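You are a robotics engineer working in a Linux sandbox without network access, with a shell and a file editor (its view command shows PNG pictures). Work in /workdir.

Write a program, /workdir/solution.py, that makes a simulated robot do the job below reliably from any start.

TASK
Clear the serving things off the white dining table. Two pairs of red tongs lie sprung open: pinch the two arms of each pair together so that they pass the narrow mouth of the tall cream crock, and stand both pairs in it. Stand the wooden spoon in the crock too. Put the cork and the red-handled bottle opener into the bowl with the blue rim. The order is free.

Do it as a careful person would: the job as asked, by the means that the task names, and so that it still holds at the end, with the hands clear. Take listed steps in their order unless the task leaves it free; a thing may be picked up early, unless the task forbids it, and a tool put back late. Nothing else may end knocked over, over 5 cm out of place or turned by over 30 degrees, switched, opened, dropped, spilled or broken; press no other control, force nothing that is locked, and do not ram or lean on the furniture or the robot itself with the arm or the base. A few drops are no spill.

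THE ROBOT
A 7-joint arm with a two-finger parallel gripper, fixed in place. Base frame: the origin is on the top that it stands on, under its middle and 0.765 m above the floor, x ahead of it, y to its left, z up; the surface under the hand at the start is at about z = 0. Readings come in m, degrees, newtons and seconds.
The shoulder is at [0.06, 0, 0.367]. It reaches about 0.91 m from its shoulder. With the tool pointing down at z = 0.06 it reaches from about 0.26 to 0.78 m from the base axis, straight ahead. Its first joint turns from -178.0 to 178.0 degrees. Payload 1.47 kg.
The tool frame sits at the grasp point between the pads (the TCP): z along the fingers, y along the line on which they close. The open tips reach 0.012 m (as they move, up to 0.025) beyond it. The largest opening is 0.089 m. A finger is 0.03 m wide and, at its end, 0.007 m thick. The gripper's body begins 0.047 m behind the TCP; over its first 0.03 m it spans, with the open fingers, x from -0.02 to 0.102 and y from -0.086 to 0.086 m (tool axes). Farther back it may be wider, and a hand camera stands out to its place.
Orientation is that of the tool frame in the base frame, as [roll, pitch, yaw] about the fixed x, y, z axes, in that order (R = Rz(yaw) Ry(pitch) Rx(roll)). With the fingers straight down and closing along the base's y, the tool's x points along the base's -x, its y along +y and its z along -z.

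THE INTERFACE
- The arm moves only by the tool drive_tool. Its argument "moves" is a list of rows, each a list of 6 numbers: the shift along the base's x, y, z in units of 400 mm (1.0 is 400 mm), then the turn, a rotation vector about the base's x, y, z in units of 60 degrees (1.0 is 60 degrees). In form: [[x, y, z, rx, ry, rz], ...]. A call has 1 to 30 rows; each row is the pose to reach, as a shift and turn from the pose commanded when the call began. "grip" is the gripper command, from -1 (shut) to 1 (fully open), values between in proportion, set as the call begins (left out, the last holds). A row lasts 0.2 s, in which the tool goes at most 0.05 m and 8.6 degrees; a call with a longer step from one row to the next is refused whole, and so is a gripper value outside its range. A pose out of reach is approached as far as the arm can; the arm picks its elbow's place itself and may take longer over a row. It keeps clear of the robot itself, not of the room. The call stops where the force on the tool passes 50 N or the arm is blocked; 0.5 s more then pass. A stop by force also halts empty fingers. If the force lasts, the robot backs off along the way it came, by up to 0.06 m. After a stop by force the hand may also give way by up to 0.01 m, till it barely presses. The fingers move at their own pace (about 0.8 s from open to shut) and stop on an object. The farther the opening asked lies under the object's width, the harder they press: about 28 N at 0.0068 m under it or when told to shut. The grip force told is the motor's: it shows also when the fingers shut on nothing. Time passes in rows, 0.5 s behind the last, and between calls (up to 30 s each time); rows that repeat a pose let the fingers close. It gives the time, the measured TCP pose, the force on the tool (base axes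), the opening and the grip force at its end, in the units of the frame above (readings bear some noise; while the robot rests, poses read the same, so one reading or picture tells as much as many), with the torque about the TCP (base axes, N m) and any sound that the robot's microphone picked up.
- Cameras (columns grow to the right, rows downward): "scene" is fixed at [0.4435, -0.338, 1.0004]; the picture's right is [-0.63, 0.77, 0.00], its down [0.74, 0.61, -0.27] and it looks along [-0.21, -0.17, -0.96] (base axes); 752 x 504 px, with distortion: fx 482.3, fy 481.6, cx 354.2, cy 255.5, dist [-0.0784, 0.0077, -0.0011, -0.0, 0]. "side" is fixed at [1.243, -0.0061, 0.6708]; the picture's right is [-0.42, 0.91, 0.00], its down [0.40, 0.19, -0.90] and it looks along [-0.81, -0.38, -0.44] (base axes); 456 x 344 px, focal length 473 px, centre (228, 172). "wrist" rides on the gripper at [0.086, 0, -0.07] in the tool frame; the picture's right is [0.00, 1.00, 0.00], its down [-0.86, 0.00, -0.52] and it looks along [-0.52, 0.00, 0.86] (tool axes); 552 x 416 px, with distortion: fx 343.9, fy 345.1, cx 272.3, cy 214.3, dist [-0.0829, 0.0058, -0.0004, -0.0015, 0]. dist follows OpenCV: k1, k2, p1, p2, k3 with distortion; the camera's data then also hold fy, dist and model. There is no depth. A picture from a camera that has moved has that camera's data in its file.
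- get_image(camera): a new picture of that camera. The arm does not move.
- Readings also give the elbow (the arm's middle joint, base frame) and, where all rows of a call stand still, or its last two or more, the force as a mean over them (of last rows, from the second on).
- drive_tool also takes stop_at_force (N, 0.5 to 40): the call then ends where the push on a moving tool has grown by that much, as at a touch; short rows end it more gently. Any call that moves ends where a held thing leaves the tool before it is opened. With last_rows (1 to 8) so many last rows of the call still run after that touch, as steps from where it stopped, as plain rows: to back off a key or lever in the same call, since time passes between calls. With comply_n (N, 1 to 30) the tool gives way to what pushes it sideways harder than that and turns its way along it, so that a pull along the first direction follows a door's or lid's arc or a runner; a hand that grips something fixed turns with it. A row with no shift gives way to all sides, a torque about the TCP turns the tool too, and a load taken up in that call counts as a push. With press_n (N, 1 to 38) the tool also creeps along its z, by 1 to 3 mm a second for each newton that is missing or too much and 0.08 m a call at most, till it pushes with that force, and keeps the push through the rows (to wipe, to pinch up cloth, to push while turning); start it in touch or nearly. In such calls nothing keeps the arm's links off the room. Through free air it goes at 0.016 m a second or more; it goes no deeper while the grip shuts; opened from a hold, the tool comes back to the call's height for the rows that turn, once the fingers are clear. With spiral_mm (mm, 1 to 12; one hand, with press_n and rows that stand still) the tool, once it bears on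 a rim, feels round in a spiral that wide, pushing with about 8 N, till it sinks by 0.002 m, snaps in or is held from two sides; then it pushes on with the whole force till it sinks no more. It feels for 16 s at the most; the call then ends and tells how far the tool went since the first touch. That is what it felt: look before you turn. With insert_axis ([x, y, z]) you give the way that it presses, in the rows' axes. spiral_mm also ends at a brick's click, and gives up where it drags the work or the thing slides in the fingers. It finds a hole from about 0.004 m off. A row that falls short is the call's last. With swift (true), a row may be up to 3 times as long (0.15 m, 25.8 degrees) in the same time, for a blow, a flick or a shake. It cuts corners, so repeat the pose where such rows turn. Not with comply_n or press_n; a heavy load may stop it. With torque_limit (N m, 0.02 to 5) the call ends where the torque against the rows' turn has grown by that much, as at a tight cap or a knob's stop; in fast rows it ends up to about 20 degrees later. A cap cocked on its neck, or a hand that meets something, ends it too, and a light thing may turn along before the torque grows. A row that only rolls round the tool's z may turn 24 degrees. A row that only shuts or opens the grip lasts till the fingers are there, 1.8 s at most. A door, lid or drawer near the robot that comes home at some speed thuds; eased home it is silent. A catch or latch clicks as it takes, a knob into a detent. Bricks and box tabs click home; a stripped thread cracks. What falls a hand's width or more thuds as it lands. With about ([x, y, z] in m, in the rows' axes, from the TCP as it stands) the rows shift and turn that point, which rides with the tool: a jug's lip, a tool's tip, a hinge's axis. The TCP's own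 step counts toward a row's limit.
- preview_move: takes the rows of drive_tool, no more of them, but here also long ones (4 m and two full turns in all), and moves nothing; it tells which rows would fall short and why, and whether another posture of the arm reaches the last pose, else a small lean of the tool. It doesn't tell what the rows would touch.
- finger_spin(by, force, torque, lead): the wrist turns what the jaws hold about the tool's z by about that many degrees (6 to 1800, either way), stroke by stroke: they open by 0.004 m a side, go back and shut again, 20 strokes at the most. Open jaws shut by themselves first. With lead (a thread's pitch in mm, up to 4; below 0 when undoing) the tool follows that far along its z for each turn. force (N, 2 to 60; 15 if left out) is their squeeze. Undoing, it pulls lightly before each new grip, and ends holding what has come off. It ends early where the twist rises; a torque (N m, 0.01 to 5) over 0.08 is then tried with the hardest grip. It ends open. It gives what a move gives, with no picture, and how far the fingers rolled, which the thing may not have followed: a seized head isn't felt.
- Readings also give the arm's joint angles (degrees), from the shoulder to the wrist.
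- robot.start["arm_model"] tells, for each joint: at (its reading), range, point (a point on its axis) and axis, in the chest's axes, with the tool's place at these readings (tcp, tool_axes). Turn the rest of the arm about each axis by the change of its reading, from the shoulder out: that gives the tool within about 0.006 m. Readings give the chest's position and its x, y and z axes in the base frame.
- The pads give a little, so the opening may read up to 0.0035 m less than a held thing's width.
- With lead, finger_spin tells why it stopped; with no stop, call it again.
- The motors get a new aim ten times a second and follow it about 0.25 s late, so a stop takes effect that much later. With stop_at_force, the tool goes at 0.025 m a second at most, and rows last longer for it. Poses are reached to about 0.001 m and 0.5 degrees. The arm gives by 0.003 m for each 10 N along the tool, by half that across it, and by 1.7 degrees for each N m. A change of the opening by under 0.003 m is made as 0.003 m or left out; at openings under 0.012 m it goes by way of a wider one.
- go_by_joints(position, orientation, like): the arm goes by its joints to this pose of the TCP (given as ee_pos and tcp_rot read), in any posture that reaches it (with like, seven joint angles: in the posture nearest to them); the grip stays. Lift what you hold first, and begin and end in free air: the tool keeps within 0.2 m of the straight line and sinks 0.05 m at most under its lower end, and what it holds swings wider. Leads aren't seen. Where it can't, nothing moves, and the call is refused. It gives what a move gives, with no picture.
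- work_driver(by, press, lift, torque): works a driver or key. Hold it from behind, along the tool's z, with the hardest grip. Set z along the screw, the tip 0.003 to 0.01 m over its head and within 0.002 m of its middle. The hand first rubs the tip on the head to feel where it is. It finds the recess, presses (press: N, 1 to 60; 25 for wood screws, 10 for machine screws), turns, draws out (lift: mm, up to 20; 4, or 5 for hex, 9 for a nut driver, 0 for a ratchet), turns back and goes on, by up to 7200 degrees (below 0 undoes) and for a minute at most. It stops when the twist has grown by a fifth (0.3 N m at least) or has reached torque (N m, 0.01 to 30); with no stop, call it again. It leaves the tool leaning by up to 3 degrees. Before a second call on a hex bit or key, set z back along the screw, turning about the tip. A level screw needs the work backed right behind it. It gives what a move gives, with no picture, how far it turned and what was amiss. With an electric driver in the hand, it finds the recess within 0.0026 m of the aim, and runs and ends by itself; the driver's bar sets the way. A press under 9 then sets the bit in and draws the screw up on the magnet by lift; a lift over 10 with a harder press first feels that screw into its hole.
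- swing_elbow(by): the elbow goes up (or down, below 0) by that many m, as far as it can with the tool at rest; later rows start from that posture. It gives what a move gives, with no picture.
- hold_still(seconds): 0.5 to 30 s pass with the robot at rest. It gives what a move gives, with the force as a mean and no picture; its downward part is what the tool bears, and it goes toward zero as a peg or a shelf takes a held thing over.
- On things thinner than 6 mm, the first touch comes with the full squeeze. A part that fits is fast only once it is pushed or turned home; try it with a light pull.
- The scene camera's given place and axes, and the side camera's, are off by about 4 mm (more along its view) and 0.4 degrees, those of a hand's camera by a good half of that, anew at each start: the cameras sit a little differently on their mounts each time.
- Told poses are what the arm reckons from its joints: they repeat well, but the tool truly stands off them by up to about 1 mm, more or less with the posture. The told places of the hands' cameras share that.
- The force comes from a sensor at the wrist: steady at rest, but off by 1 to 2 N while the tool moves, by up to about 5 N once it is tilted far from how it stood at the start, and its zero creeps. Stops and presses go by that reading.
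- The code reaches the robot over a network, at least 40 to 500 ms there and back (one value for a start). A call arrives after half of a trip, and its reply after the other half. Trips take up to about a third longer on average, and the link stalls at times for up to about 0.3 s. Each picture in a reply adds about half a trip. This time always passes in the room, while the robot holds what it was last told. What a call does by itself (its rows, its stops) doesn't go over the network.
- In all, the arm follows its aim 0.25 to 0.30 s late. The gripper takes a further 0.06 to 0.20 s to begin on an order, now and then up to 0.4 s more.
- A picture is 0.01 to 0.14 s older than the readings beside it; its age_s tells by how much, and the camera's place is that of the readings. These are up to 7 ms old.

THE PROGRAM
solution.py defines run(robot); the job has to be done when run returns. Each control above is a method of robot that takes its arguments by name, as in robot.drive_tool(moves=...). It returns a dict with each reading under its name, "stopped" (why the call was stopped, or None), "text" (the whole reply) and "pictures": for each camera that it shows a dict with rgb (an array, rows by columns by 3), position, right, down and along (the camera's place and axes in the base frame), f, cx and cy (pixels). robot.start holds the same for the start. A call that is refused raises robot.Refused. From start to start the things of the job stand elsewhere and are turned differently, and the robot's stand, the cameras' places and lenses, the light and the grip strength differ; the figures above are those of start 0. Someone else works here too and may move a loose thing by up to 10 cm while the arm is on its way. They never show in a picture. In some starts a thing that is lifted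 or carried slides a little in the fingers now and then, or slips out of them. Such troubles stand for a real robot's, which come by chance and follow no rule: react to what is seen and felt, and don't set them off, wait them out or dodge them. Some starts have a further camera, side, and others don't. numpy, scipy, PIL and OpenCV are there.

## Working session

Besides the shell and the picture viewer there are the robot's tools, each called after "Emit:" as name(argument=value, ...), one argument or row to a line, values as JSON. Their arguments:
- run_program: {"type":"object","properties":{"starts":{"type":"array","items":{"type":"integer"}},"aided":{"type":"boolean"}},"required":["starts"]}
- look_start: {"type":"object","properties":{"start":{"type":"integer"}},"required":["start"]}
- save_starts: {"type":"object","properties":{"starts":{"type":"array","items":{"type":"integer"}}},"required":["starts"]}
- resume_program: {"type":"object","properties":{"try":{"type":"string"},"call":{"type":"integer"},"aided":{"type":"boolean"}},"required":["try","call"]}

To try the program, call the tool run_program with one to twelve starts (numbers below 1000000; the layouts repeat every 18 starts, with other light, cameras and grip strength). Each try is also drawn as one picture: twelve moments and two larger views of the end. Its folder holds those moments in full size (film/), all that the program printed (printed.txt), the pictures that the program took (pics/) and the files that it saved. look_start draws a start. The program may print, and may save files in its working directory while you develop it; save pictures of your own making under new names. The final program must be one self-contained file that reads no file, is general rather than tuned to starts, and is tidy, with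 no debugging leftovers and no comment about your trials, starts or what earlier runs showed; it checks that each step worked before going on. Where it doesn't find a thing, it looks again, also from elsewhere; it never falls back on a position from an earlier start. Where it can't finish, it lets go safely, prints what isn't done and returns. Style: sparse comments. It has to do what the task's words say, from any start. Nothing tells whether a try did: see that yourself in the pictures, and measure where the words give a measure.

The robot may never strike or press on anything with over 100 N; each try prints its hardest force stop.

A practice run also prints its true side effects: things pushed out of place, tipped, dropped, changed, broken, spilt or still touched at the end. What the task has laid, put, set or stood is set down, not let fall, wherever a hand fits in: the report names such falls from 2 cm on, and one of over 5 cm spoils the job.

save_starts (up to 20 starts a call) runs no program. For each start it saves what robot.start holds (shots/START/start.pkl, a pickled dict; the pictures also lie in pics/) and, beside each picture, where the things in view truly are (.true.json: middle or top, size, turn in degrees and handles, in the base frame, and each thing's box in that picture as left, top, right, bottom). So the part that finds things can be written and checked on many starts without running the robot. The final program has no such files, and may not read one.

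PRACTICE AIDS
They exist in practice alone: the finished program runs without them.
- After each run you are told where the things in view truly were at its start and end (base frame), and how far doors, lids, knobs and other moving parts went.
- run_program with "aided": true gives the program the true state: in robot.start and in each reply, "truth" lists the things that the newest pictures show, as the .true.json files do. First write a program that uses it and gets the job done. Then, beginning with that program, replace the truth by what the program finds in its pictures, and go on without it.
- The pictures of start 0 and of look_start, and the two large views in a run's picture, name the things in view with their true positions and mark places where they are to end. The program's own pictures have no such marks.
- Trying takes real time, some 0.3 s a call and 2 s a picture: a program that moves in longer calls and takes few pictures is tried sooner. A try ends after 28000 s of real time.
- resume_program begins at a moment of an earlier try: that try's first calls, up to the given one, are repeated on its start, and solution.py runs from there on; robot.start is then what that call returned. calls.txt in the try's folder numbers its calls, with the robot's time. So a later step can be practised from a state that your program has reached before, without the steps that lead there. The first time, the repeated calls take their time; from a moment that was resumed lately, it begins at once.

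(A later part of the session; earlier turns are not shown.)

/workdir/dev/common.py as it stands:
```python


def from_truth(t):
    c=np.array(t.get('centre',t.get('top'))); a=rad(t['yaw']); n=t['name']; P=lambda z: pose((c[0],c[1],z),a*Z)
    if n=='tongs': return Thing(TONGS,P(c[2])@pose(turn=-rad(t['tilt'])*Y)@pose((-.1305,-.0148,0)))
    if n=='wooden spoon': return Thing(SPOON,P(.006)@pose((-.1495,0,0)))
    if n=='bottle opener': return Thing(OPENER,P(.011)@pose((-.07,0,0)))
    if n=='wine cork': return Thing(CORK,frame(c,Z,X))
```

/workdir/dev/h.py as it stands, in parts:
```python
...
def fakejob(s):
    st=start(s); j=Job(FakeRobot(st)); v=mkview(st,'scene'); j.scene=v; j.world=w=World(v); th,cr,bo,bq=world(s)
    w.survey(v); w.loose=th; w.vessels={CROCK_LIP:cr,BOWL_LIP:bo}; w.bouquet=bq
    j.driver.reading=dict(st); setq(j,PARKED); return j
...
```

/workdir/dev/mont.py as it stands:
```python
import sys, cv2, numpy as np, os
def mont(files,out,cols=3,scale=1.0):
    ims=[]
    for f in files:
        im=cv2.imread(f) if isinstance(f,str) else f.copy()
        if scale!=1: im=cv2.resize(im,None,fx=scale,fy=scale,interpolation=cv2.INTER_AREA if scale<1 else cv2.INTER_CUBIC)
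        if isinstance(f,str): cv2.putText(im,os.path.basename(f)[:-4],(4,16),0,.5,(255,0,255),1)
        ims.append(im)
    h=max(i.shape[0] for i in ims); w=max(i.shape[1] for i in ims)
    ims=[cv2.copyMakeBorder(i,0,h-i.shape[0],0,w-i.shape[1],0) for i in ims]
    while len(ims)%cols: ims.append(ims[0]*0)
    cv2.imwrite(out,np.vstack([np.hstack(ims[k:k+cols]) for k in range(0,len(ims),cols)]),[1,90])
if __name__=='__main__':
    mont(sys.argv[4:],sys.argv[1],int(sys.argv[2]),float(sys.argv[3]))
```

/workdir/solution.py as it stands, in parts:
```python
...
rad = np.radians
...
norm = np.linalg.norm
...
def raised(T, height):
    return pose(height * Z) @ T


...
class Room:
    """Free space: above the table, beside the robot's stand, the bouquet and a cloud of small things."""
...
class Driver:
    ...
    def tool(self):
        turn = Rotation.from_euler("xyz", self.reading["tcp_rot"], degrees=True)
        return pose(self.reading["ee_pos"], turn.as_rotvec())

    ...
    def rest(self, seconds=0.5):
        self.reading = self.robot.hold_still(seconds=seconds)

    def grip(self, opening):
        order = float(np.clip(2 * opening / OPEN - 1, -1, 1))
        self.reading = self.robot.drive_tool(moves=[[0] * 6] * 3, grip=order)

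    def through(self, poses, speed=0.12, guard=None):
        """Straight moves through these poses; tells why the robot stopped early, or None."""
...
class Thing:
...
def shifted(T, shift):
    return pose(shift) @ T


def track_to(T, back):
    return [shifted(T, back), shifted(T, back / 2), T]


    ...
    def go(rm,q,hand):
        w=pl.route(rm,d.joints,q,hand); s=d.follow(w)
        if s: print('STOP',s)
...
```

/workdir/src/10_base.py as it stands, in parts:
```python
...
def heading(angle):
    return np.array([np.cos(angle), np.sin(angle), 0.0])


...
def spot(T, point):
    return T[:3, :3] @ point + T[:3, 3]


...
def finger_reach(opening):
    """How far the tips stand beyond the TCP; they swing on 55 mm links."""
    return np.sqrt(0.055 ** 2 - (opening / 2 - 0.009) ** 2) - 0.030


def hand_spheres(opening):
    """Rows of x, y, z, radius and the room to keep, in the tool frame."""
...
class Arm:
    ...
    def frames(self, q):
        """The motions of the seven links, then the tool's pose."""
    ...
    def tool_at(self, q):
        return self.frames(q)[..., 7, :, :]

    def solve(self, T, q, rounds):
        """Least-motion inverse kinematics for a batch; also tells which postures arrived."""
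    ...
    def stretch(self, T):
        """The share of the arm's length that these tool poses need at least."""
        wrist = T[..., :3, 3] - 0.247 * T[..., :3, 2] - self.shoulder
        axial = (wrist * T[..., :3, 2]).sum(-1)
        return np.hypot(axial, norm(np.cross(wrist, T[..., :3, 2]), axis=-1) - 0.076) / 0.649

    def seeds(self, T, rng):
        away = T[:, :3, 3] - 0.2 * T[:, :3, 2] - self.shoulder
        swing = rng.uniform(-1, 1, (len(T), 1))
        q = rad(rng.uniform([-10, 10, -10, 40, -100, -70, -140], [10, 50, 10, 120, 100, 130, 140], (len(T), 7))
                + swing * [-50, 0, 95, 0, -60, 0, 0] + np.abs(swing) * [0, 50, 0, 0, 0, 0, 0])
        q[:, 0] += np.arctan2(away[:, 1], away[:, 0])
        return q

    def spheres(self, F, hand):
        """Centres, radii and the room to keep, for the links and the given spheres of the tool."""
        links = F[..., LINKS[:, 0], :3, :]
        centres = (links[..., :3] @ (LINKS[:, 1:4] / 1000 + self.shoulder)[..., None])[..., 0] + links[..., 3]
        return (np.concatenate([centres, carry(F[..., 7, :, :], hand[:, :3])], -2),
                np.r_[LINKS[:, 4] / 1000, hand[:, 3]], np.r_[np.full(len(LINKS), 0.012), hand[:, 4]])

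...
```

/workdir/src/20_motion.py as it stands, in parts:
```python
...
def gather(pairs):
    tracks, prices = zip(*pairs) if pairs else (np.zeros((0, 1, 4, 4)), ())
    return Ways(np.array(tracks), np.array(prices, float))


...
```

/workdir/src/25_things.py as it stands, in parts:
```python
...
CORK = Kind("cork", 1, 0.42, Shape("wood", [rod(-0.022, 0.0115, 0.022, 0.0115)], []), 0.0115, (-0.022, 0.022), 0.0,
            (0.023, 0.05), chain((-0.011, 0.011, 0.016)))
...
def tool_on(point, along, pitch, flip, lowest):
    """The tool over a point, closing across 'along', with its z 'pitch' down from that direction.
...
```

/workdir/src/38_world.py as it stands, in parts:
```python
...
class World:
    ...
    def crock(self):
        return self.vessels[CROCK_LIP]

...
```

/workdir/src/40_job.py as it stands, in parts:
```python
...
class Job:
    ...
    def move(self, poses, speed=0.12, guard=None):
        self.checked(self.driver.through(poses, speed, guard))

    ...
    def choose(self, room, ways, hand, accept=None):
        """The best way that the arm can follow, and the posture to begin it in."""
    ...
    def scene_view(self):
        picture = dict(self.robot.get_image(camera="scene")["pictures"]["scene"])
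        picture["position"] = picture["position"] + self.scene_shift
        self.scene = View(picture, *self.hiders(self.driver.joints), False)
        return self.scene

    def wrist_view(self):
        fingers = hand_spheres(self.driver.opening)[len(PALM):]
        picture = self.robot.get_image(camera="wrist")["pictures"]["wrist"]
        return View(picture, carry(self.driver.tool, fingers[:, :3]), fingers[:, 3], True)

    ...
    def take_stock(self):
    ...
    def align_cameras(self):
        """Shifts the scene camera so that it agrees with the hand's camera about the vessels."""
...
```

```bash
cd /workdir; cat > /tmp/g.py <<'E'
exec(open('/workdir/dev/h.py').read())
from scipy.optimize import minimize
rng=np.random.default_rng(0)
def cd(P,crock):
    r=norm(P[:,:2]-crock,axis=1); z=P[:,2]; prof=np.concatenate([np.linspace(a,b,40) for a,b in(((.056,0),(.056,.16)),((.056,.16),(.046,.182)),((.046,.182),(.045,.2)),((.045,.2),(0,.2)))])
    d=norm(np.c_[r,z][:,None]-prof,axis=-1).min(1); return np.where((r<.05)&(z<.2),-d,d)
for s in (2,6):
  j=fakejob(s); w=j.world; arm=j.arm; c=[t for t in w.loose if t.kind is CORK][0].middle; out=np.arctan2(c[1],c[0]-.06); hand=hand_spheres(.036)
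  for q4,rollmax in ((40,0.01),(40,.3),(40,.55),(32,0.01),(32,.3),(32,.55)):
    def gaps(q):
        C,R,_=arm.spheres(arm.frames(q),hand); return np.r_[cd(C[5:],w.crock)-R[5:],C[5:,2]-R[5:]]
    def G(x): return gaps(x[:7])-x[7]
    def eq(x):
        T=arm.tool_at(x[:7]); p=spot(T,(finger_reach(.022)-.007)*Z); return p-np.r_[c[:2],.037]
    def ine(x): T=arm.tool_at(x[:7]); return np.array([rollmax-T[2,1],rollmax+T[2,1],x[3]-rad(q4)])
    best=None
    for _ in range(14):
        a=out+rad(rng.uniform(-50,50)); T=tool_on(np.r_[c[:2],.037],heading(a),rad(rng.uniform(25,50)),rng.choice([1,-1]),0)[None]
        q,ok=arm.solve(T,arm.seeds(T,rng),30)
        r=minimize(lambda x:-x[7]*10,np.r_[q[0],0],method='SLSQP',bounds=[*zip(arm.low+.15,arm.high-.15),(-1,1)],constraints=[dict(type='ineq',fun=G),dict(type='eq',fun=eq),dict(type='ineq',fun=ine)],options=dict(maxiter=60))
        if norm(eq(r.x))<1e-3 and ine(r.x).min()>-1e-3 and (best is None or gaps(r.x[:7]).min()>best[0]): best=gaps(r.x[:7]).min(),r.x[:7]
    g,q=best; T=arm.tool_at(q); n=len(gaps(q))//2
    print(s,q4,rollmax,'gap %.1f'%(g*1e3),np.degrees(q).round(),'head %.0f pitch %.0f yz %.2f xz %.2f st %.3f'%(np.degrees(np.arctan2(T[1,2],T[0,2])-out),np.degrees(np.arcsin(-T[2,2])),T[2,1],T[2,0],arm.stretch(T)),[(int(i%n+5),'tc'[int(i<n)]) for i in np.flatnonzero(gaps(q)<g+.001)])
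E
python3 /tmp/g.py
```

```text
2 40 0.01 gap 2.1 [-88. 101.  64.  40.   1.  27. -90.] head 41 pitch 28 yz -0.00 xz 0.88 st 0.989 [(26, 'c')]
2 40 0.3 gap 3.0 [-88. 100.  61.  40.   7.  27. -74.] head 41 pitch 27 yz -0.30 xz 0.84 st 0.988 [(26, 'c')]
2 40 0.55 gap 4.3 [-88. 100.  63.  40.   0.  27. -59.] head 41 pitch 29 yz -0.44 xz 0.76 st 0.989 [(26, 'c'), (28, 'c')]
2 32 0.01 gap 6.2 [-85. 102.  65.  32.  -0.  33. -92.] head 44 pitch 28 yz 0.01 xz 0.88 st 0.996 [(26, 'c')]
2 32 0.3 gap 7.0 [-85. 101.  62.  32.  -0.  33. -69.] head 44 pitch 30 yz -0.30 xz 0.81 st 0.996 [(26, 'c')]
2 32 0.55 gap 8.3 [-85. 102.  64.  32.  -0.  33. -60.] head 44 pitch 28 yz -0.45 xz 0.75 st 0.996 [(26, 'c'), (28, 'c')]
6 40 0.01 gap -2.9 [-35.  95. -52.  40.  -8.  34.  90.] head -48 pitch 34 yz 0.01 xz 0.83 st 0.988 [(64, 'c')]
6 40 0.3 gap 0.5 [-35.  95. -54.  40.  -3.  34. -71.] head -48 pitch 35 yz 0.30 xz -0.76 st 0.989 [(50, 'c'), (35, 't')]
6 40 0.55 gap 9.0 [-38.  92. -46.  40.   0.  34.  29.] head -46 pitch 42 yz 0.55 xz 0.49 st 0.989 [(33, 'c'), (65, 'c')]
6 32 0.01 gap -0.9 [-35. 103. -67.  32.   7.  40.  91.] head -50 pitch 30 yz -0.01 xz 0.87 st 0.996 [(64, 'c')]
6 32 0.3 gap 2.6 [-38.  98. -55.  32.   0.  40. -72.] head -50 pitch 36 yz 0.30 xz -0.75 st 0.997 [(50, 'c'), (35, 't')]
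6 32 0.55 gap 11.0 [-38.  97. -59.  32.  18.  41.  23.] head -48 pitch 43 yz 0.55 xz 0.47 st 0.996 [(33, 'c'), (65, 'c')]
```

```bash
cd /workdir; cat > dev/phys4.py <<'E'


def run(robot):
    np.set_printoptions(precision=4,suppress=True,linewidth=170)
    j=Job(robot); d=j.driver
    j.move([raised(d.tool, CLEAR_HEIGHT - d.tool[2, 3])]); j.world=w=World(j.scene_view()); j.take_stock(); j.align_cameras()
    def tr(tag):
        d.rest(.5); r=robot.get_image(camera='scene'); t=[t for t in r['truth'] if 'crock' in t['name']]
        print(tag,'w',d.opening,'F',d.force,d.reading['ft_torque'],[{k:v for k,v in x.items() if k not in('box','name','size')} for x in t])
    print(w.crock,j.scene_shift); tr('start')
    out=np.arctan2(w.crock[1],w.crock[0]-.06); a=rad(10) if w.crock[0]>.38 else rad(180)
    dr=heading(a); side=np.cross(Z,dr); side*=np.sign(side@heading(out))
    P=[(p,f) for p in(90,80,70) for f in(1,-1)]
    ways=gather([(track_to(tool_on(np.r_[w.crock,.193]+.041*dr,side,rad(p),f,.18),.06*Z),abs(p-90)/100) for p,f in P])
    track,q=j.choose(Room(w.bouquet),ways,hand_spheres(.03)); print(track[-1],np.degrees(q))
    j.go(q); d.grip(.032); j.wrist_view(); print(d.through(track[1:],.025,4)); tr('down'); j.wrist_view(); d.grip(0); tr('shut'); T=d.tool
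    for h in (.003,.006,.012,.02):
        print(d.through([raised(T,h)],.01)); tr(f'up {h}')
    j.wrist_view(); d.through([raised(T,.006)],.01)
    print(d.through([shifted(T,.006*Z+.08*dr)],.025)); tr('dragged')
    print(d.through([shifted(T,.006*Z+.04*dr)],.025)); tr('back')
    print(d.through([shifted(T,.04*dr)],.01)); tr('lowered'); d.grip(.032); d.through([raised(d.tool,.06)],.04); tr('end')
E
cat src/*.py dev/phys4.py > solution.py
```

```text
(no output)
```

Emit:
run_program(
  starts=[2],
  aided=true,
)

```text
start 2: the program ran to its end; ended at 66 s after 50 calls; force stops 0; side effects: crock was pushed out of place; picture: runs/010_start2/film.png
truly, at the start (base frame, m): wine cork middle [0.462, -0.721, 0.022], turned 51.0 degrees; breakfast bowl middle [0.219, -0.813, 0.033], turned 135.0 degrees; bottle opener middle [0.064, -0.601, 0.012], turned 135.0 degrees; wooden spoon middle [0.219, -0.615, 0.008], turned -135.0 degrees; crock top [0.402, -0.581, 0.005], turned 55.0 degrees; tongs middle [0.446, -0.381, 0.013], turned -135.0 degrees; tongs middle [0.318, -0.339, 0.015], turned -135.0 degrees; tied bouquet middle [0.028, -0.368, 0.214], turned 135.0 degrees; glass vase middle [0.028, -0.368, 0.118], turned 135.0 degrees
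truly, at the end (base frame, m): wine cork middle [0.462, -0.721, 0.022], turned 51.0 degrees; breakfast bowl middle [0.219, -0.813, 0.033], turned 135.0 degrees; bottle opener middle [0.064, -0.601, 0.012], turned 135.0 degrees; wooden spoon middle [0.219, -0.615, 0.008], turned -135.0 degrees; tongs middle [0.446, -0.381, 0.013], turned -135.0 degrees; tongs middle [0.318, -0.339, 0.015], turned -135.0 degrees; utensil crock middle [0.485, -0.569, 0.101], turned 58.0 degrees; remote channel button middle [0.629, -0.542, 0.022], slid to -0.0 (shut 0.0, open 0.002); remote power button middle [0.643, -0.58, 0.022], slid to -0.0 (shut 0.0, open 0.002); television remote middle [0.622, -0.523, 0.009], turned -160.0 degrees
truly, parts that move: remote channel button slides from 0 (shut) to 2 (open) mm: -0 at the start, -0 to -0 on the way, -0 at the end; remote power button slides from 0 (shut) to 2 (open) mm: -0 at the start, -0 to -0 on the way, -0 at the end
[ 0.4069 -0.5801] [ 0.0033 -0.0044  0.    ]
start w 0.0888 F [ 0.5 -0.3  0.6] [0.08, 0.05, -0.04] [{'top': [0.402, -0.581, 0.005], 'yaw': 55.0}, {'centre': [0.402, -0.581, 0.101], 'yaw': 55.0, 'tilt': 0, 'foot_top_z': [0.0, 0.201]}]
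[[ 0.171  -0.9848  0.0302  0.4468]
 [-0.9698 -0.1736 -0.171  -0.5705]
 [ 0.1736 -0.     -0.9848  0.2072]
 [ 0.      0.      0.      1.    ]] [-54.4291  40.169   -0.3055  72.1814  -4.7715  58.688   27.5188]
None
down w 0.0319 F [0.2 0.1 0.2] [-0.01, 0.03, 0.0] [{'top': [0.402, -0.581, 0.005], 'yaw': 55.0}, {'centre': [0.402, -0.581, 0.101], 'yaw': 55.0, 'tilt': 0, 'foot_top_z': [0.0, 0.201]}]
shut w 0.0109 F [-1.8 -1.5  0.3] [-0.06, 0.45, 0.13] [{'centre': [0.408, -0.582, 0.101], 'yaw': 58.0, 'tilt': 0, 'foot_top_z': [0.0, 0.201]}]
None
up 0.003 w 0.0109 F [-0.9 -0.2 -2. ] [-0.03, 0.32, 0.0] [{'top': [0.411, -0.581, 0.006], 'yaw': 58.0}, {'centre': [0.409, -0.581, 0.101], 'yaw': 58.0, 'tilt': 1, 'foot_top_z': [0.0, 0.203]}]
None
up 0.006 w 0.0101 F [-0.8 -0.2 -1.9] [-0.07, 0.33, 0.0] [{'top': [0.421, -0.579, 0.008], 'yaw': 59.0}, {'centre': [0.414, -0.581, 0.104], 'yaw': 59.0, 'tilt': 4, 'foot_top_z': [-0.002, 0.209]}]
None
up 0.012 w 0.0092 F [-0.7  0.2 -3.3] [0.05, 0.22, -0.04] [{'top': [0.435, -0.578, 0.012], 'yaw': 58.0}, {'centre': [0.422, -0.58, 0.107], 'yaw': 58.0, 'tilt': 8, 'foot_top_z': [-0.004, 0.217]}]
None
up 0.02 w 0.0087 F [ 0.1 -0.1 -6.6] [0.1, -0.12, 0.0] [{'top': [0.442, -0.582, 0.021], 'yaw': 59.0}, {'centre': [0.425, -0.582, 0.115], 'yaw': 59.0, 'tilt': 10, 'foot_top_z': [0.003, 0.228]}]
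None
dragged w 0.0104 F [ 0.  -1.1  2.6] [-0.2, 0.41, 0.04] [{'centre': [0.485, -0.568, 0.101], 'yaw': 59.0, 'tilt': 0, 'foot_top_z': [0.0, 0.201]}]
None
back w 0.0087 F [3.2 0.6 9.5] [-0.03, 0.09, 0.02] [{'top': [0.484, -0.569, 0.013], 'yaw': 59.0}, {'centre': [0.468, -0.572, 0.107], 'yaw': 59.0, 'tilt': 10, 'foot_top_z': [-0.005, 0.22]}]
None
lowered w 0.0087 F [ 5.9  2.1 22.1] [0.07, 0.14, -0.01] [{'top': [0.484, -0.569, 0.013], 'yaw': 58.0}, {'centre': [0.468, -0.573, 0.107], 'yaw': 58.0, 'tilt': 10, 'foot_top_z': [-0.005, 0.219]}]
end w 0.0316 F [ 0.1 -0.1  0.2] [0.02, 0.02, 0.0] [{'centre': [0.485, -0.569, 0.101], 'yaw': 58.0, 'tilt': 0, 'foot_top_z': [0.0, 0.201]}]
```

```bash
cd /workdir && wc -l src/*.py dev/*.py && cat src/10_base.py src/20_motion.py
```

```text
   241 src/10_base.py
   195 src/20_motion.py
   116 src/25_things.py
   337 src/30_vision.py
   141 src/35_plan.py
   111 src/38_world.py
   514 src/40_job.py
    37 dev/carve.py
     8 dev/common.py
    55 dev/h.py
    11 dev/k0.py
    31 dev/kin.py
    14 dev/mont.py
     8 dev/ov2.py
    20 dev/overview.py
    57 dev/phys.py
    36 dev/phys2.py
    61 dev/phys3.py
    22 dev/phys4.py
    10 dev/t1.py
    12 dev/t2.py
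    35 dev/t3.py
    14 dev/t4.py
    14 dev/t5.py
    15 dev/t6.py
    29 dev/u.py
  2144 total
"""Clears the table: tongs and spoon into the crock, cork and bottle opener into the bowl."""
import collections
import copy
import functools
import itertools

import cv2
import numpy as np
from scipy.sparse.csgraph import dijkstra
from scipy.spatial import cKDTree
from scipy.spatial.transform import Rotation

X, Y, Z = np.eye(3)
rad = np.radians
inv = np.linalg.inv
norm = np.linalg.norm


class Trouble(Exception):
    """A step did not work."""


class NoWay(Trouble):
    """The arm has no clear way to do a step."""


# ---------------------------------------------------------------- geometry

def unit(v):
    return v / norm(v, axis=-1, keepdims=True)


def heading(angle):
    return np.array([np.cos(angle), np.sin(angle), 0.0])


def pose(place=(0, 0, 0), turn=(0, 0, 0)):
    T = np.eye(4)
    T[:3, :3] = Rotation.from_rotvec(turn).as_matrix()
    T[:3, 3] = place
    return T


def frame(place, x, z):
    """The pose whose x axis is x and whose z axis is as near to z as can be."""
    x = unit(np.asarray(x, float))
    y = unit(np.cross(z, x))
    T = np.eye(4)
    T[:3] = np.c_[x, y, np.cross(x, y), place]
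    return T


def carry(T, points):
    return points @ T[..., :3, :3].swapaxes(-1, -2) + T[..., None, :3, 3]


def spot(T, point):
    return T[:3, :3] @ point + T[:3, 3]


def raised(T, height):
    return pose(height * Z) @ T


def turn_between(A, B):
    return Rotation.from_matrix(B[..., :3, :3] @ A[..., :3, :3].swapaxes(-1, -2)).as_rotvec()


def blend(A, B, t):
    T = pose(turn=t * turn_between(A, B)) @ A
    T[:3, 3] = (1 - t) * A[:3, 3] + t * B[:3, 3]
    return T


def circle(radius, z=0.0, n=24):
    a = np.arange(n) * 2 * np.pi / n
    return np.c_[radius * np.cos(a), radius * np.sin(a), np.full(n, z)]


def revolve(profile, step=0.004):
    """Surface points of a round thing with this (radius, height) profile."""
    rings = [p for a, b in zip(profile, profile[1:])
             for p in np.linspace(a, b, int(norm(np.subtract(a, b)) / step) + 2)]
    return np.concatenate([circle(r, z, int(2 * np.pi * r / step) + 1) for r, z in rings])


# ---------------------------------------------------------------- the arm

# Covering spheres in mm: link, x, y, z (from the shoulder, all joints at zero), radius.
LINKS = np.array([
    (0, 0, 0, -67, 55), (0, 0, 0, 0, 60), (1, 0, 65, 0, 58), (1, 0, 65, 53, 56), (1, 0, 45, 103, 56),
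    (1, 0, 10, 153, 52), (1, 0, 0, 193, 50), (2, 10, 0, 223, 52), (2, 30, 15, 263, 55), (2, 52, 20, 293, 57),
    (3, 52, -50, 293, 55), (3, 15, -50, 323, 54), (3, -15, -45, 363, 54), (3, -25, -15, 403, 50),
    (3, -25, 0, 443, 46), (4, -25, 0, 478, 46), (4, -25, -35, 518, 40), (4, -25, -55, 558, 38),
    (4, -25, -60, 598, 38), (4, -25, -55, 636, 44), (5, -25, 14, 636, 52), (5, -60, 10, 636, 50),
    (5, -101, 0, 631, 48), (5, -101, 0, 673, 43), (5, -101, 0, 713, 43)])
# In the tool frame: the gripper's body, its plug box and the camera on its stalk.
PALM = np.array([s for y in (-1, 1) for s in (
    (0, 14 * y, -130, 39), (0, 16 * y, -100, 38), (0, 22 * y, -70, 27),
    (-42, 10 * y, -88, 22), (-42, 10 * y, -112, 22))]
    + [(90, 0, -77, 22), (68, 0, -98, 12), (50, 0, -112, 12)]) / 1000
OPEN = 0.089
FINGER_HALF = 0.015


def finger_reach(opening):
    """How far the tips stand beyond the TCP; they swing on 55 mm links."""
    return np.sqrt(0.055 ** 2 - (opening / 2 - 0.009) ** 2) - 0.030


def hand_spheres(opening):
    """Rows of x, y, z, radius and the room to keep, in the tool frame."""
    tip, half = finger_reach(opening), opening / 2
    rows = [(*s, 0.006) for s in PALM]
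    for side in (-1, 1):
        rows += [(x, side * (half + out), tip - back, r, 0.0) for x in (-0.011, 0, 0.011)
                 for out, back, r in ((.0035, .004, .004), (.004, .014, .0045), (.005, .026, .006), (.009, .04, .009))]
        rows += [(0, side * (half + 0.021), tip - 0.061, 0.019, 0.003),
                 (0, side * (half / 2 + 0.03), tip / 2 - 0.07, 0.019, 0.003)]
    return np.array(rows)


class Arm:
    def __init__(self, start):
        model = start["arm_model"]
        chest = np.eye(4)
        chest[:3] = np.c_[np.transpose(start["chest axes"]), start["chest position"]]
        self.low, self.high = rad(model["range"]).T
        self.tool = chest @ frame(model["tcp"], model["tool_axes"][0], model["tool_axes"][2])
        self._set_joints(carry(chest, np.array(model["point"])), unit(np.array(model["axis"]) @ chest[:3, :3].T))
        zero = self.frames(-rad(model["at"]))
        self.tool = zero[7]
        self._set_joints(*self._joints(zero))
        self.shoulder = self.point[1]

    def _set_joints(self, point, axis):
        self.point, self.axis = point, axis
        self.cross = np.array([np.cross(np.eye(3), a) for a in axis])

    def _joints(self, F):
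        R = F[..., :7, :3, :3]
        return (R @ self.point[..., None])[..., 0] + F[..., :7, :3, 3], (R @ self.axis[..., None])[..., 0]

    def frames(self, q):
        """The motions of the seven links, then the tool's pose."""
        a = q[..., None, None]
        R = np.eye(3) + np.sin(a) * self.cross + (1 - np.cos(a)) * (self.cross @ self.cross)
        F = np.zeros(q.shape[:-1] + (8, 4, 4))
        F[..., :7, :3, :3] = R
        F[..., :7, :3, 3] = self.point - (R @ self.point[..., None])[..., 0]
        F[..., 3, 3] = 1
        F[..., 7, :, :] = self.tool
        for j in range(1, 8):
            F[..., j, :, :] = F[..., j - 1, :, :] @ F[..., j, :, :]
        return F

    def tool_at(self, q):
        return self.frames(q)[..., 7, :, :]

    def solve(self, T, q, rounds):
        """Least-motion inverse kinematics for a batch; also tells which postures arrived."""
        for _ in range(rounds):
            F = self.frames(q)
            miss = np.c_[T[..., :3, 3] - F[:, 7, :3, 3], 0.3 * turn_between(F[:, 7], T)]
            point, axis = self._joints(F)
            J = np.concatenate([np.cross(axis, F[:, 7:, :3, 3] - point), 0.3 * axis], -1)
            step = (J @ np.linalg.solve(J.swapaxes(1, 2) @ J + 1e-4 * np.eye(6), miss[..., None]))[..., 0]
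            q = np.clip(q + step / np.maximum(1, np.abs(step).max(1, keepdims=True) / 0.5), self.low, self.high)
        return q, norm(miss, axis=1) < 0.001

    def stretch(self, T):
        """The share of the arm's length that these tool poses need at least."""
        wrist = T[..., :3, 3] - 0.247 * T[..., :3, 2] - self.shoulder
        axial = (wrist * T[..., :3, 2]).sum(-1)
        return np.hypot(axial, norm(np.cross(wrist, T[..., :3, 2]), axis=-1) - 0.076) / 0.649

    def seeds(self, T, rng):
        away = T[:, :3, 3] - 0.2 * T[:, :3, 2] - self.shoulder
        swing = rng.uniform(-1, 1, (len(T), 1))
        q = rad(rng.uniform([-10, 10, -10, 40, -100, -70, -140], [10, 50, 10, 120, 100, 130, 140], (len(T), 7))
                + swing * [-50, 0, 95, 0, -60, 0, 0] + np.abs(swing) * [0, 50, 0, 0, 0, 0, 0])
        q[:, 0] += np.arctan2(away[:, 1], away[:, 0])
        return q

    def spheres(self, F, hand):
        """Centres, radii and the room to keep, for the links and the given spheres of the tool."""
        links = F[..., LINKS[:, 0], :3, :]
        centres = (links[..., :3] @ (LINKS[:, 1:4] / 1000 + self.shoulder)[..., None])[..., 0] + links[..., 3]
        return (np.concatenate([centres, carry(F[..., 7, :, :], hand[:, :3])], -2),
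                np.r_[LINKS[:, 4] / 1000, hand[:, 3]], np.r_[np.full(len(LINKS), 0.012), hand[:, 4]])

    @staticmethod
    def own_room(centres, radii):
        """The gap between what the wrist carries and the arm up to its forearm."""
        near, far = centres[..., :18, :], centres[..., len(LINKS) + 6:, :]
        squared = ((near ** 2).sum(-1)[..., None] + (far ** 2).sum(-1)[..., None, :]
                   - 2 * near @ far.swapaxes(-1, -2))
        return (np.sqrt(np.abs(squared)) - radii[:18, None] - radii[len(LINKS) + 6:]).min((-1, -2))


# ---------------------------------------------------------------- obstacles

STAND = np.array([(-0.17, -0.15, -0.1), (0.15, 0.23, 0.11)])
BOUQUET_TOP, BOUQUET_RADIUS, VASE_RADIUS = 0.435, 0.145, 0.047
FAR = 0.05


class Room:
    """Free space: above the table, beside the robot's stand, the bouquet and a cloud of small things."""

    def __init__(self, bouquet, cloud=()):
        self.bouquet = bouquet
        self.tree = cKDTree(np.concatenate([[(9, 9, 9)], *cloud]))

    def distance(self, P):
        z = P[..., 2]
        stand = norm(np.maximum(np.maximum(STAND[0] - P, P - STAND[1]), 0), axis=-1)
        column = np.hypot(np.hypot(P[..., 0] - 0.06, P[..., 1]), np.maximum(z - 0.3, 0)) - 0.065
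        r = norm(P[..., :2] - self.bouquet, axis=-1)
        side, top = r - BOUQUET_RADIUS + 0.02, z - BOUQUET_TOP + 0.02
        crown = np.where((side > 0) & (top > 0), np.hypot(side, top), np.maximum(side, top)) - 0.02
        crown = np.maximum(crown, 0.64 * (r - 0.05) - 0.77 * (z - 0.235))
        vase = np.maximum(r - VASE_RADIUS, z - 0.3)
        return np.minimum.reduce([stand, column, crown, vase])

    def gap(self, P, radii, keep):
        """The least spare room of sets of spheres, up to FAR."""
        need = radii + keep
        gaps = np.minimum(self.distance(P), P[..., 2]) - need
        for group, reach in ((need > 0.03, 0.08), (need <= 0.03, 0.03)):
            low = group & (P[..., 2] < 0.31 + reach + FAR)
            near = self.tree.query(P[low], distance_upper_bound=reach + FAR)[0]
            gaps[low] = np.minimum(gaps[low], near - np.broadcast_to(need, gaps.shape)[low])
        return np.minimum(gaps.min(-1), FAR)

    def hand_gap(self, T, hand):
        return self.gap(carry(T, hand[:, :3]), hand[:, 3], hand[:, 4])

    def arm_gap(self, arm, q, hand):
        centres, radii, keep = arm.spheres(arm.frames(q), hand)
        return np.minimum(self.gap(centres[..., 5:, :], radii[5:], keep[5:]), arm.own_room(centres, radii))


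# ---------------------------------------------------------------- planning

# Each track is a row of tool poses that begins in free air.
Ways = collections.namedtuple("Ways", "tracks prices")
JOINT_WEIGHT = np.array([1.2, 1.2, 0.8, 0.8, 0.5, 0.5, 0.35])


def gather(pairs):
    tracks, prices = zip(*pairs) if pairs else (np.zeros((0, 1, 4, 4)), ())
    return Ways(np.array(tracks), np.array(prices, float))


def joint_distance(a, b):
    return norm((a - b) * JOINT_WEIGHT, axis=-1)


class Planner:
    def __init__(self, arm):
        self.arm = arm
        self.rng = np.random.default_rng(1)

    def shortlist(self, room, ways, hand, count):
        """The cheapest ways that are in reach and clear for the hand, and their prices."""
        stretch = self.arm.stretch(ways.tracks).max(1)
        prices = ways.prices + 25 * np.maximum(stretch - 0.94, 0)
        order = np.argsort(prices, kind="stable")
        order = order[(stretch[order] < 0.988) & np.isfinite(prices[order])]
        able = np.zeros(0, int)
        while len(order) and len(able) < count:
            batch, order = order[:100], order[100:]
            batch = batch[room.hand_gap(ways.tracks[batch, -1], hand) > 0]
            able = np.r_[able, batch[room.hand_gap(ways.tracks[batch], hand).min(1) > 0]]
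        prices[able] += 25 * np.maximum(0.012 - room.hand_gap(ways.tracks[able], hand[:len(PALM)]).min(1), 0)
        return able[np.argsort(prices[able], kind="stable")[:count]], prices

    def postures(self, room, ways, hand, now):
        """Clear postures for the best ways: each one's way, the joints along it, and a cost."""
        arm, tracks = self.arm, ways.tracks
        able, prices = self.shortlist(room, ways, hand, 60)
        which = np.repeat(able, max(16, 240 // max(len(able), 1)))
        if len(which):
            seeds = arm.seeds(tracks[which, 0], self.rng)
            seeds[np.unique(which, return_index=True)[1]] = now
            q, ok = arm.solve(tracks[which, 0], seeds, 22)
            which, path = which[ok], [q[ok]]
        if not len(which):
            return which, np.zeros((0, tracks.shape[1], 7)), np.zeros(0)
        good = np.ones(len(which), bool)
        for k in range(1, tracks.shape[1]):
            q, ok = arm.solve(tracks[which, k], path[-1], 6)
            good &= ok & (np.abs(q - path[-1]).max(1) < rad(30))
            path.append(q)
        path = np.stack(path, 1)
        slack = np.minimum(path - arm.low, arm.high - path).min((1, 2))
        good &= (slack > rad(12)) & (path[..., 3].min(1) > rad(35)) & (np.abs(path[..., 2]).max(1) < rad(110))
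        which, path, slack = which[good], path[good], slack[good]
        if not len(which):
            return which, path, np.zeros(0)
        gap = room.arm_gap(arm, path, hand).min(1)
        links = room.arm_gap(arm, path, hand[:7]).min(1)
        cost = (prices[which] + 25 * np.maximum(0.03 - links, 0) + 3 * np.maximum(rad(30) - slack, 0)
                + 0.15 * np.abs(path[:, 0, [2, 4]]).sum(1)
                + 0.15 * joint_distance(path[:, 0], now))
        return which[gap > 0], path[gap > 0], cost[gap > 0]

    def straight(self, room, q, poses, hand):
        """The gaps on the way from the posture q straight through these poses, and the posture at the end."""
        path = [q]
        for B in poses:
            A = self.arm.tool_at(path[-1])
            steps = int(max(norm(B[:3, 3] - A[:3, 3]) / 0.02, norm(turn_between(A, B)) / 0.08)) + 1
            for t in np.linspace(0, 1, steps + 1)[1:]:
                q, ok = self.arm.solve(blend(A, B, t)[None], path[-1][None], 4)
                slack = np.minimum(q - self.arm.low, self.arm.high - q).min()
                if not ok[0] or slack < rad(4) or np.abs(q - path[-1]).max() > rad(20):
                    return np.array([0, -np.inf]), q[0]
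                path.append(q[0])
        return room.arm_gap(self.arm, np.array(path), hand), path[-1]

    def route(self, room, a, b, hand, toll=None):
        """Joint waypoints from a to b, by a lazily checked roadmap; toll prices the tool's poses."""
        arm, rng = self.arm, self.rng
        spare = np.minimum(room.arm_gap(arm, np.array([a, b]), hand) - 0.002, 0.02)

        def price(p, q):
            way = np.linspace(p, q, int(joint_distance(p, q) / 0.045) + 3)
            need = np.minimum(0.02, np.minimum(spare[0] + 0.05 * joint_distance(way, a),
                                               spare[1] + 0.05 * joint_distance(way, b)))
            if (room.arm_gap(arm, way, hand) < need).any():
                return np.inf
            return 0.15 + joint_distance(p, q) * (1 + (toll(arm.tool_at(way)) if toll else 0))

        direct = price(a, b)
        if direct < 0.2 + 1.15 * joint_distance(a, b):
            return [a, b]
        A, B = arm.tool_at(a), arm.tool_at(b)
        for count, spread in ((120, 0.25), (260, 0.6)):
            t = np.clip(rng.uniform(-0.2, 1.2, count), 0, 1)
            seeds = a + t[:, None] * (b - a)
            poses = np.array([pose(rng.normal(0, 0.15 * spread, 3) + rng.uniform(0, 0.2 + spread / 3) * Z)
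                              @ blend(A, B, s) for s in t])
            nodes = np.r_[arm.solve(poses, seeds, 12)[0],
                          seeds + rng.normal(0, spread, (count, 7)) - rng.uniform(0, 0.6, (count, 1)) * np.eye(7)[1]]
            nodes = nodes[(np.minimum(nodes - arm.low, arm.high - nodes).min(1) > rad(10)) & (nodes[:, 3] > rad(22))]
            nodes = np.r_[[a, b], nodes[room.arm_gap(arm, nodes, hand) > 0.025]]
            cost = 0.15 + joint_distance(nodes[:, None], nodes)
            if toll:
                own = np.array([toll(T[None]) for T in arm.tool_at(nodes)])
                cost += (cost - 0.15) * (own[:, None] + own) / 2
            known = np.zeros(cost.shape, bool)
            cost[0, 1], known[0, 1] = direct, True
            for _ in range(900):
                total, before = dijkstra(cost, indices=0, return_predecessors=True)
                if not np.isfinite(total[1]):
                    break
                way = [1]
                while way[0]:
                    way.insert(0, before[way[0]])
                open_edges = [(i, j) for i, j in zip(way, way[1:]) if not known[i, j]]
                if not open_edges:
                    return list(nodes[way])
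                for i, j in open_edges:
                    cost[i, j] = cost[j, i] = min(price(nodes[i], nodes[j]), np.inf)
                    known[i, j] = known[j, i] = True
            if np.isfinite(direct):
                return [a, b]
        raise NoWay("no clear way for the arm")


# ---------------------------------------------------------------- driving

class Driver:
    def __init__(self, robot, arm):
        self.robot, self.arm = robot, arm
        self.reading = robot.start

    @property
    def tool(self):
        turn = Rotation.from_euler("xyz", self.reading["tcp_rot"], degrees=True)
        return pose(self.reading["ee_pos"], turn.as_rotvec())

    @property
    def joints(self):
        return rad(self.reading["joint angles"])

    @property
    def opening(self):
        return self.reading["grip_width"]

    @property
    def force(self):
        return np.array(self.reading["force"])

    def rest(self, seconds=0.5):
        self.reading = self.robot.hold_still(seconds=seconds)

    def grip(self, opening):
        order = float(np.clip(2 * opening / OPEN - 1, -1, 1))
        self.reading = self.robot.drive_tool(moves=[[0] * 6] * 3, grip=order)

    def through(self, poses, speed=0.12, guard=None):
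        """Straight moves through these poses; tells why the robot stopped early, or None."""
        rows, last = [], self.tool
        for T in poses:
            steps = max(norm(T[:3, 3] - last[:3, 3]) / (0.2 * speed),
                        norm(turn_between(last, T)) / min(rad(7), 0.9 * speed))
            rows += [blend(last, T, t) for t in np.linspace(0, 1, int(steps) + 2)[1:]]
            last = T
        rows.append(last)
        options = {"stop_at_force": guard} if guard else {}
        for part in np.array_split(rows, -(-len(rows) // 30)):
            here = self.tool
            moves = np.c_[(part[:, :3, 3] - here[:3, 3]) / 0.4, turn_between(here, part) / rad(60)]
            self.reading = self.robot.drive_tool(moves=moves.tolist(), **options)
            if self.reading["stopped"]:
                return self.reading["stopped"]
        return None

    def follow(self, waypoints):
        """Joint moves in short legs; tells why the robot stopped early, or None."""
        for a, b in zip(waypoints, waypoints[1:]):
            legs = int(np.abs((b - a) * JOINT_WEIGHT).max() / rad(30)) + 1
            for q in np.linspace(a, b, legs + 1)[1:]:
                T = self.arm.tool_at(q)
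                angles = Rotation.from_matrix(T[:3, :3]).as_euler("xyz", degrees=True)
                try:
                    self.reading = self.robot.go_by_joints(position=T[:3, 3].tolist(), orientation=angles.tolist(),
                                                           like=np.degrees(q).tolist())
                except self.robot.Refused:
                    self.through(self.arm.tool_at(np.linspace(self.joints, q, 6)[1:]))
                if self.reading["stopped"]:
                    return self.reading["stopped"]
        return None
```

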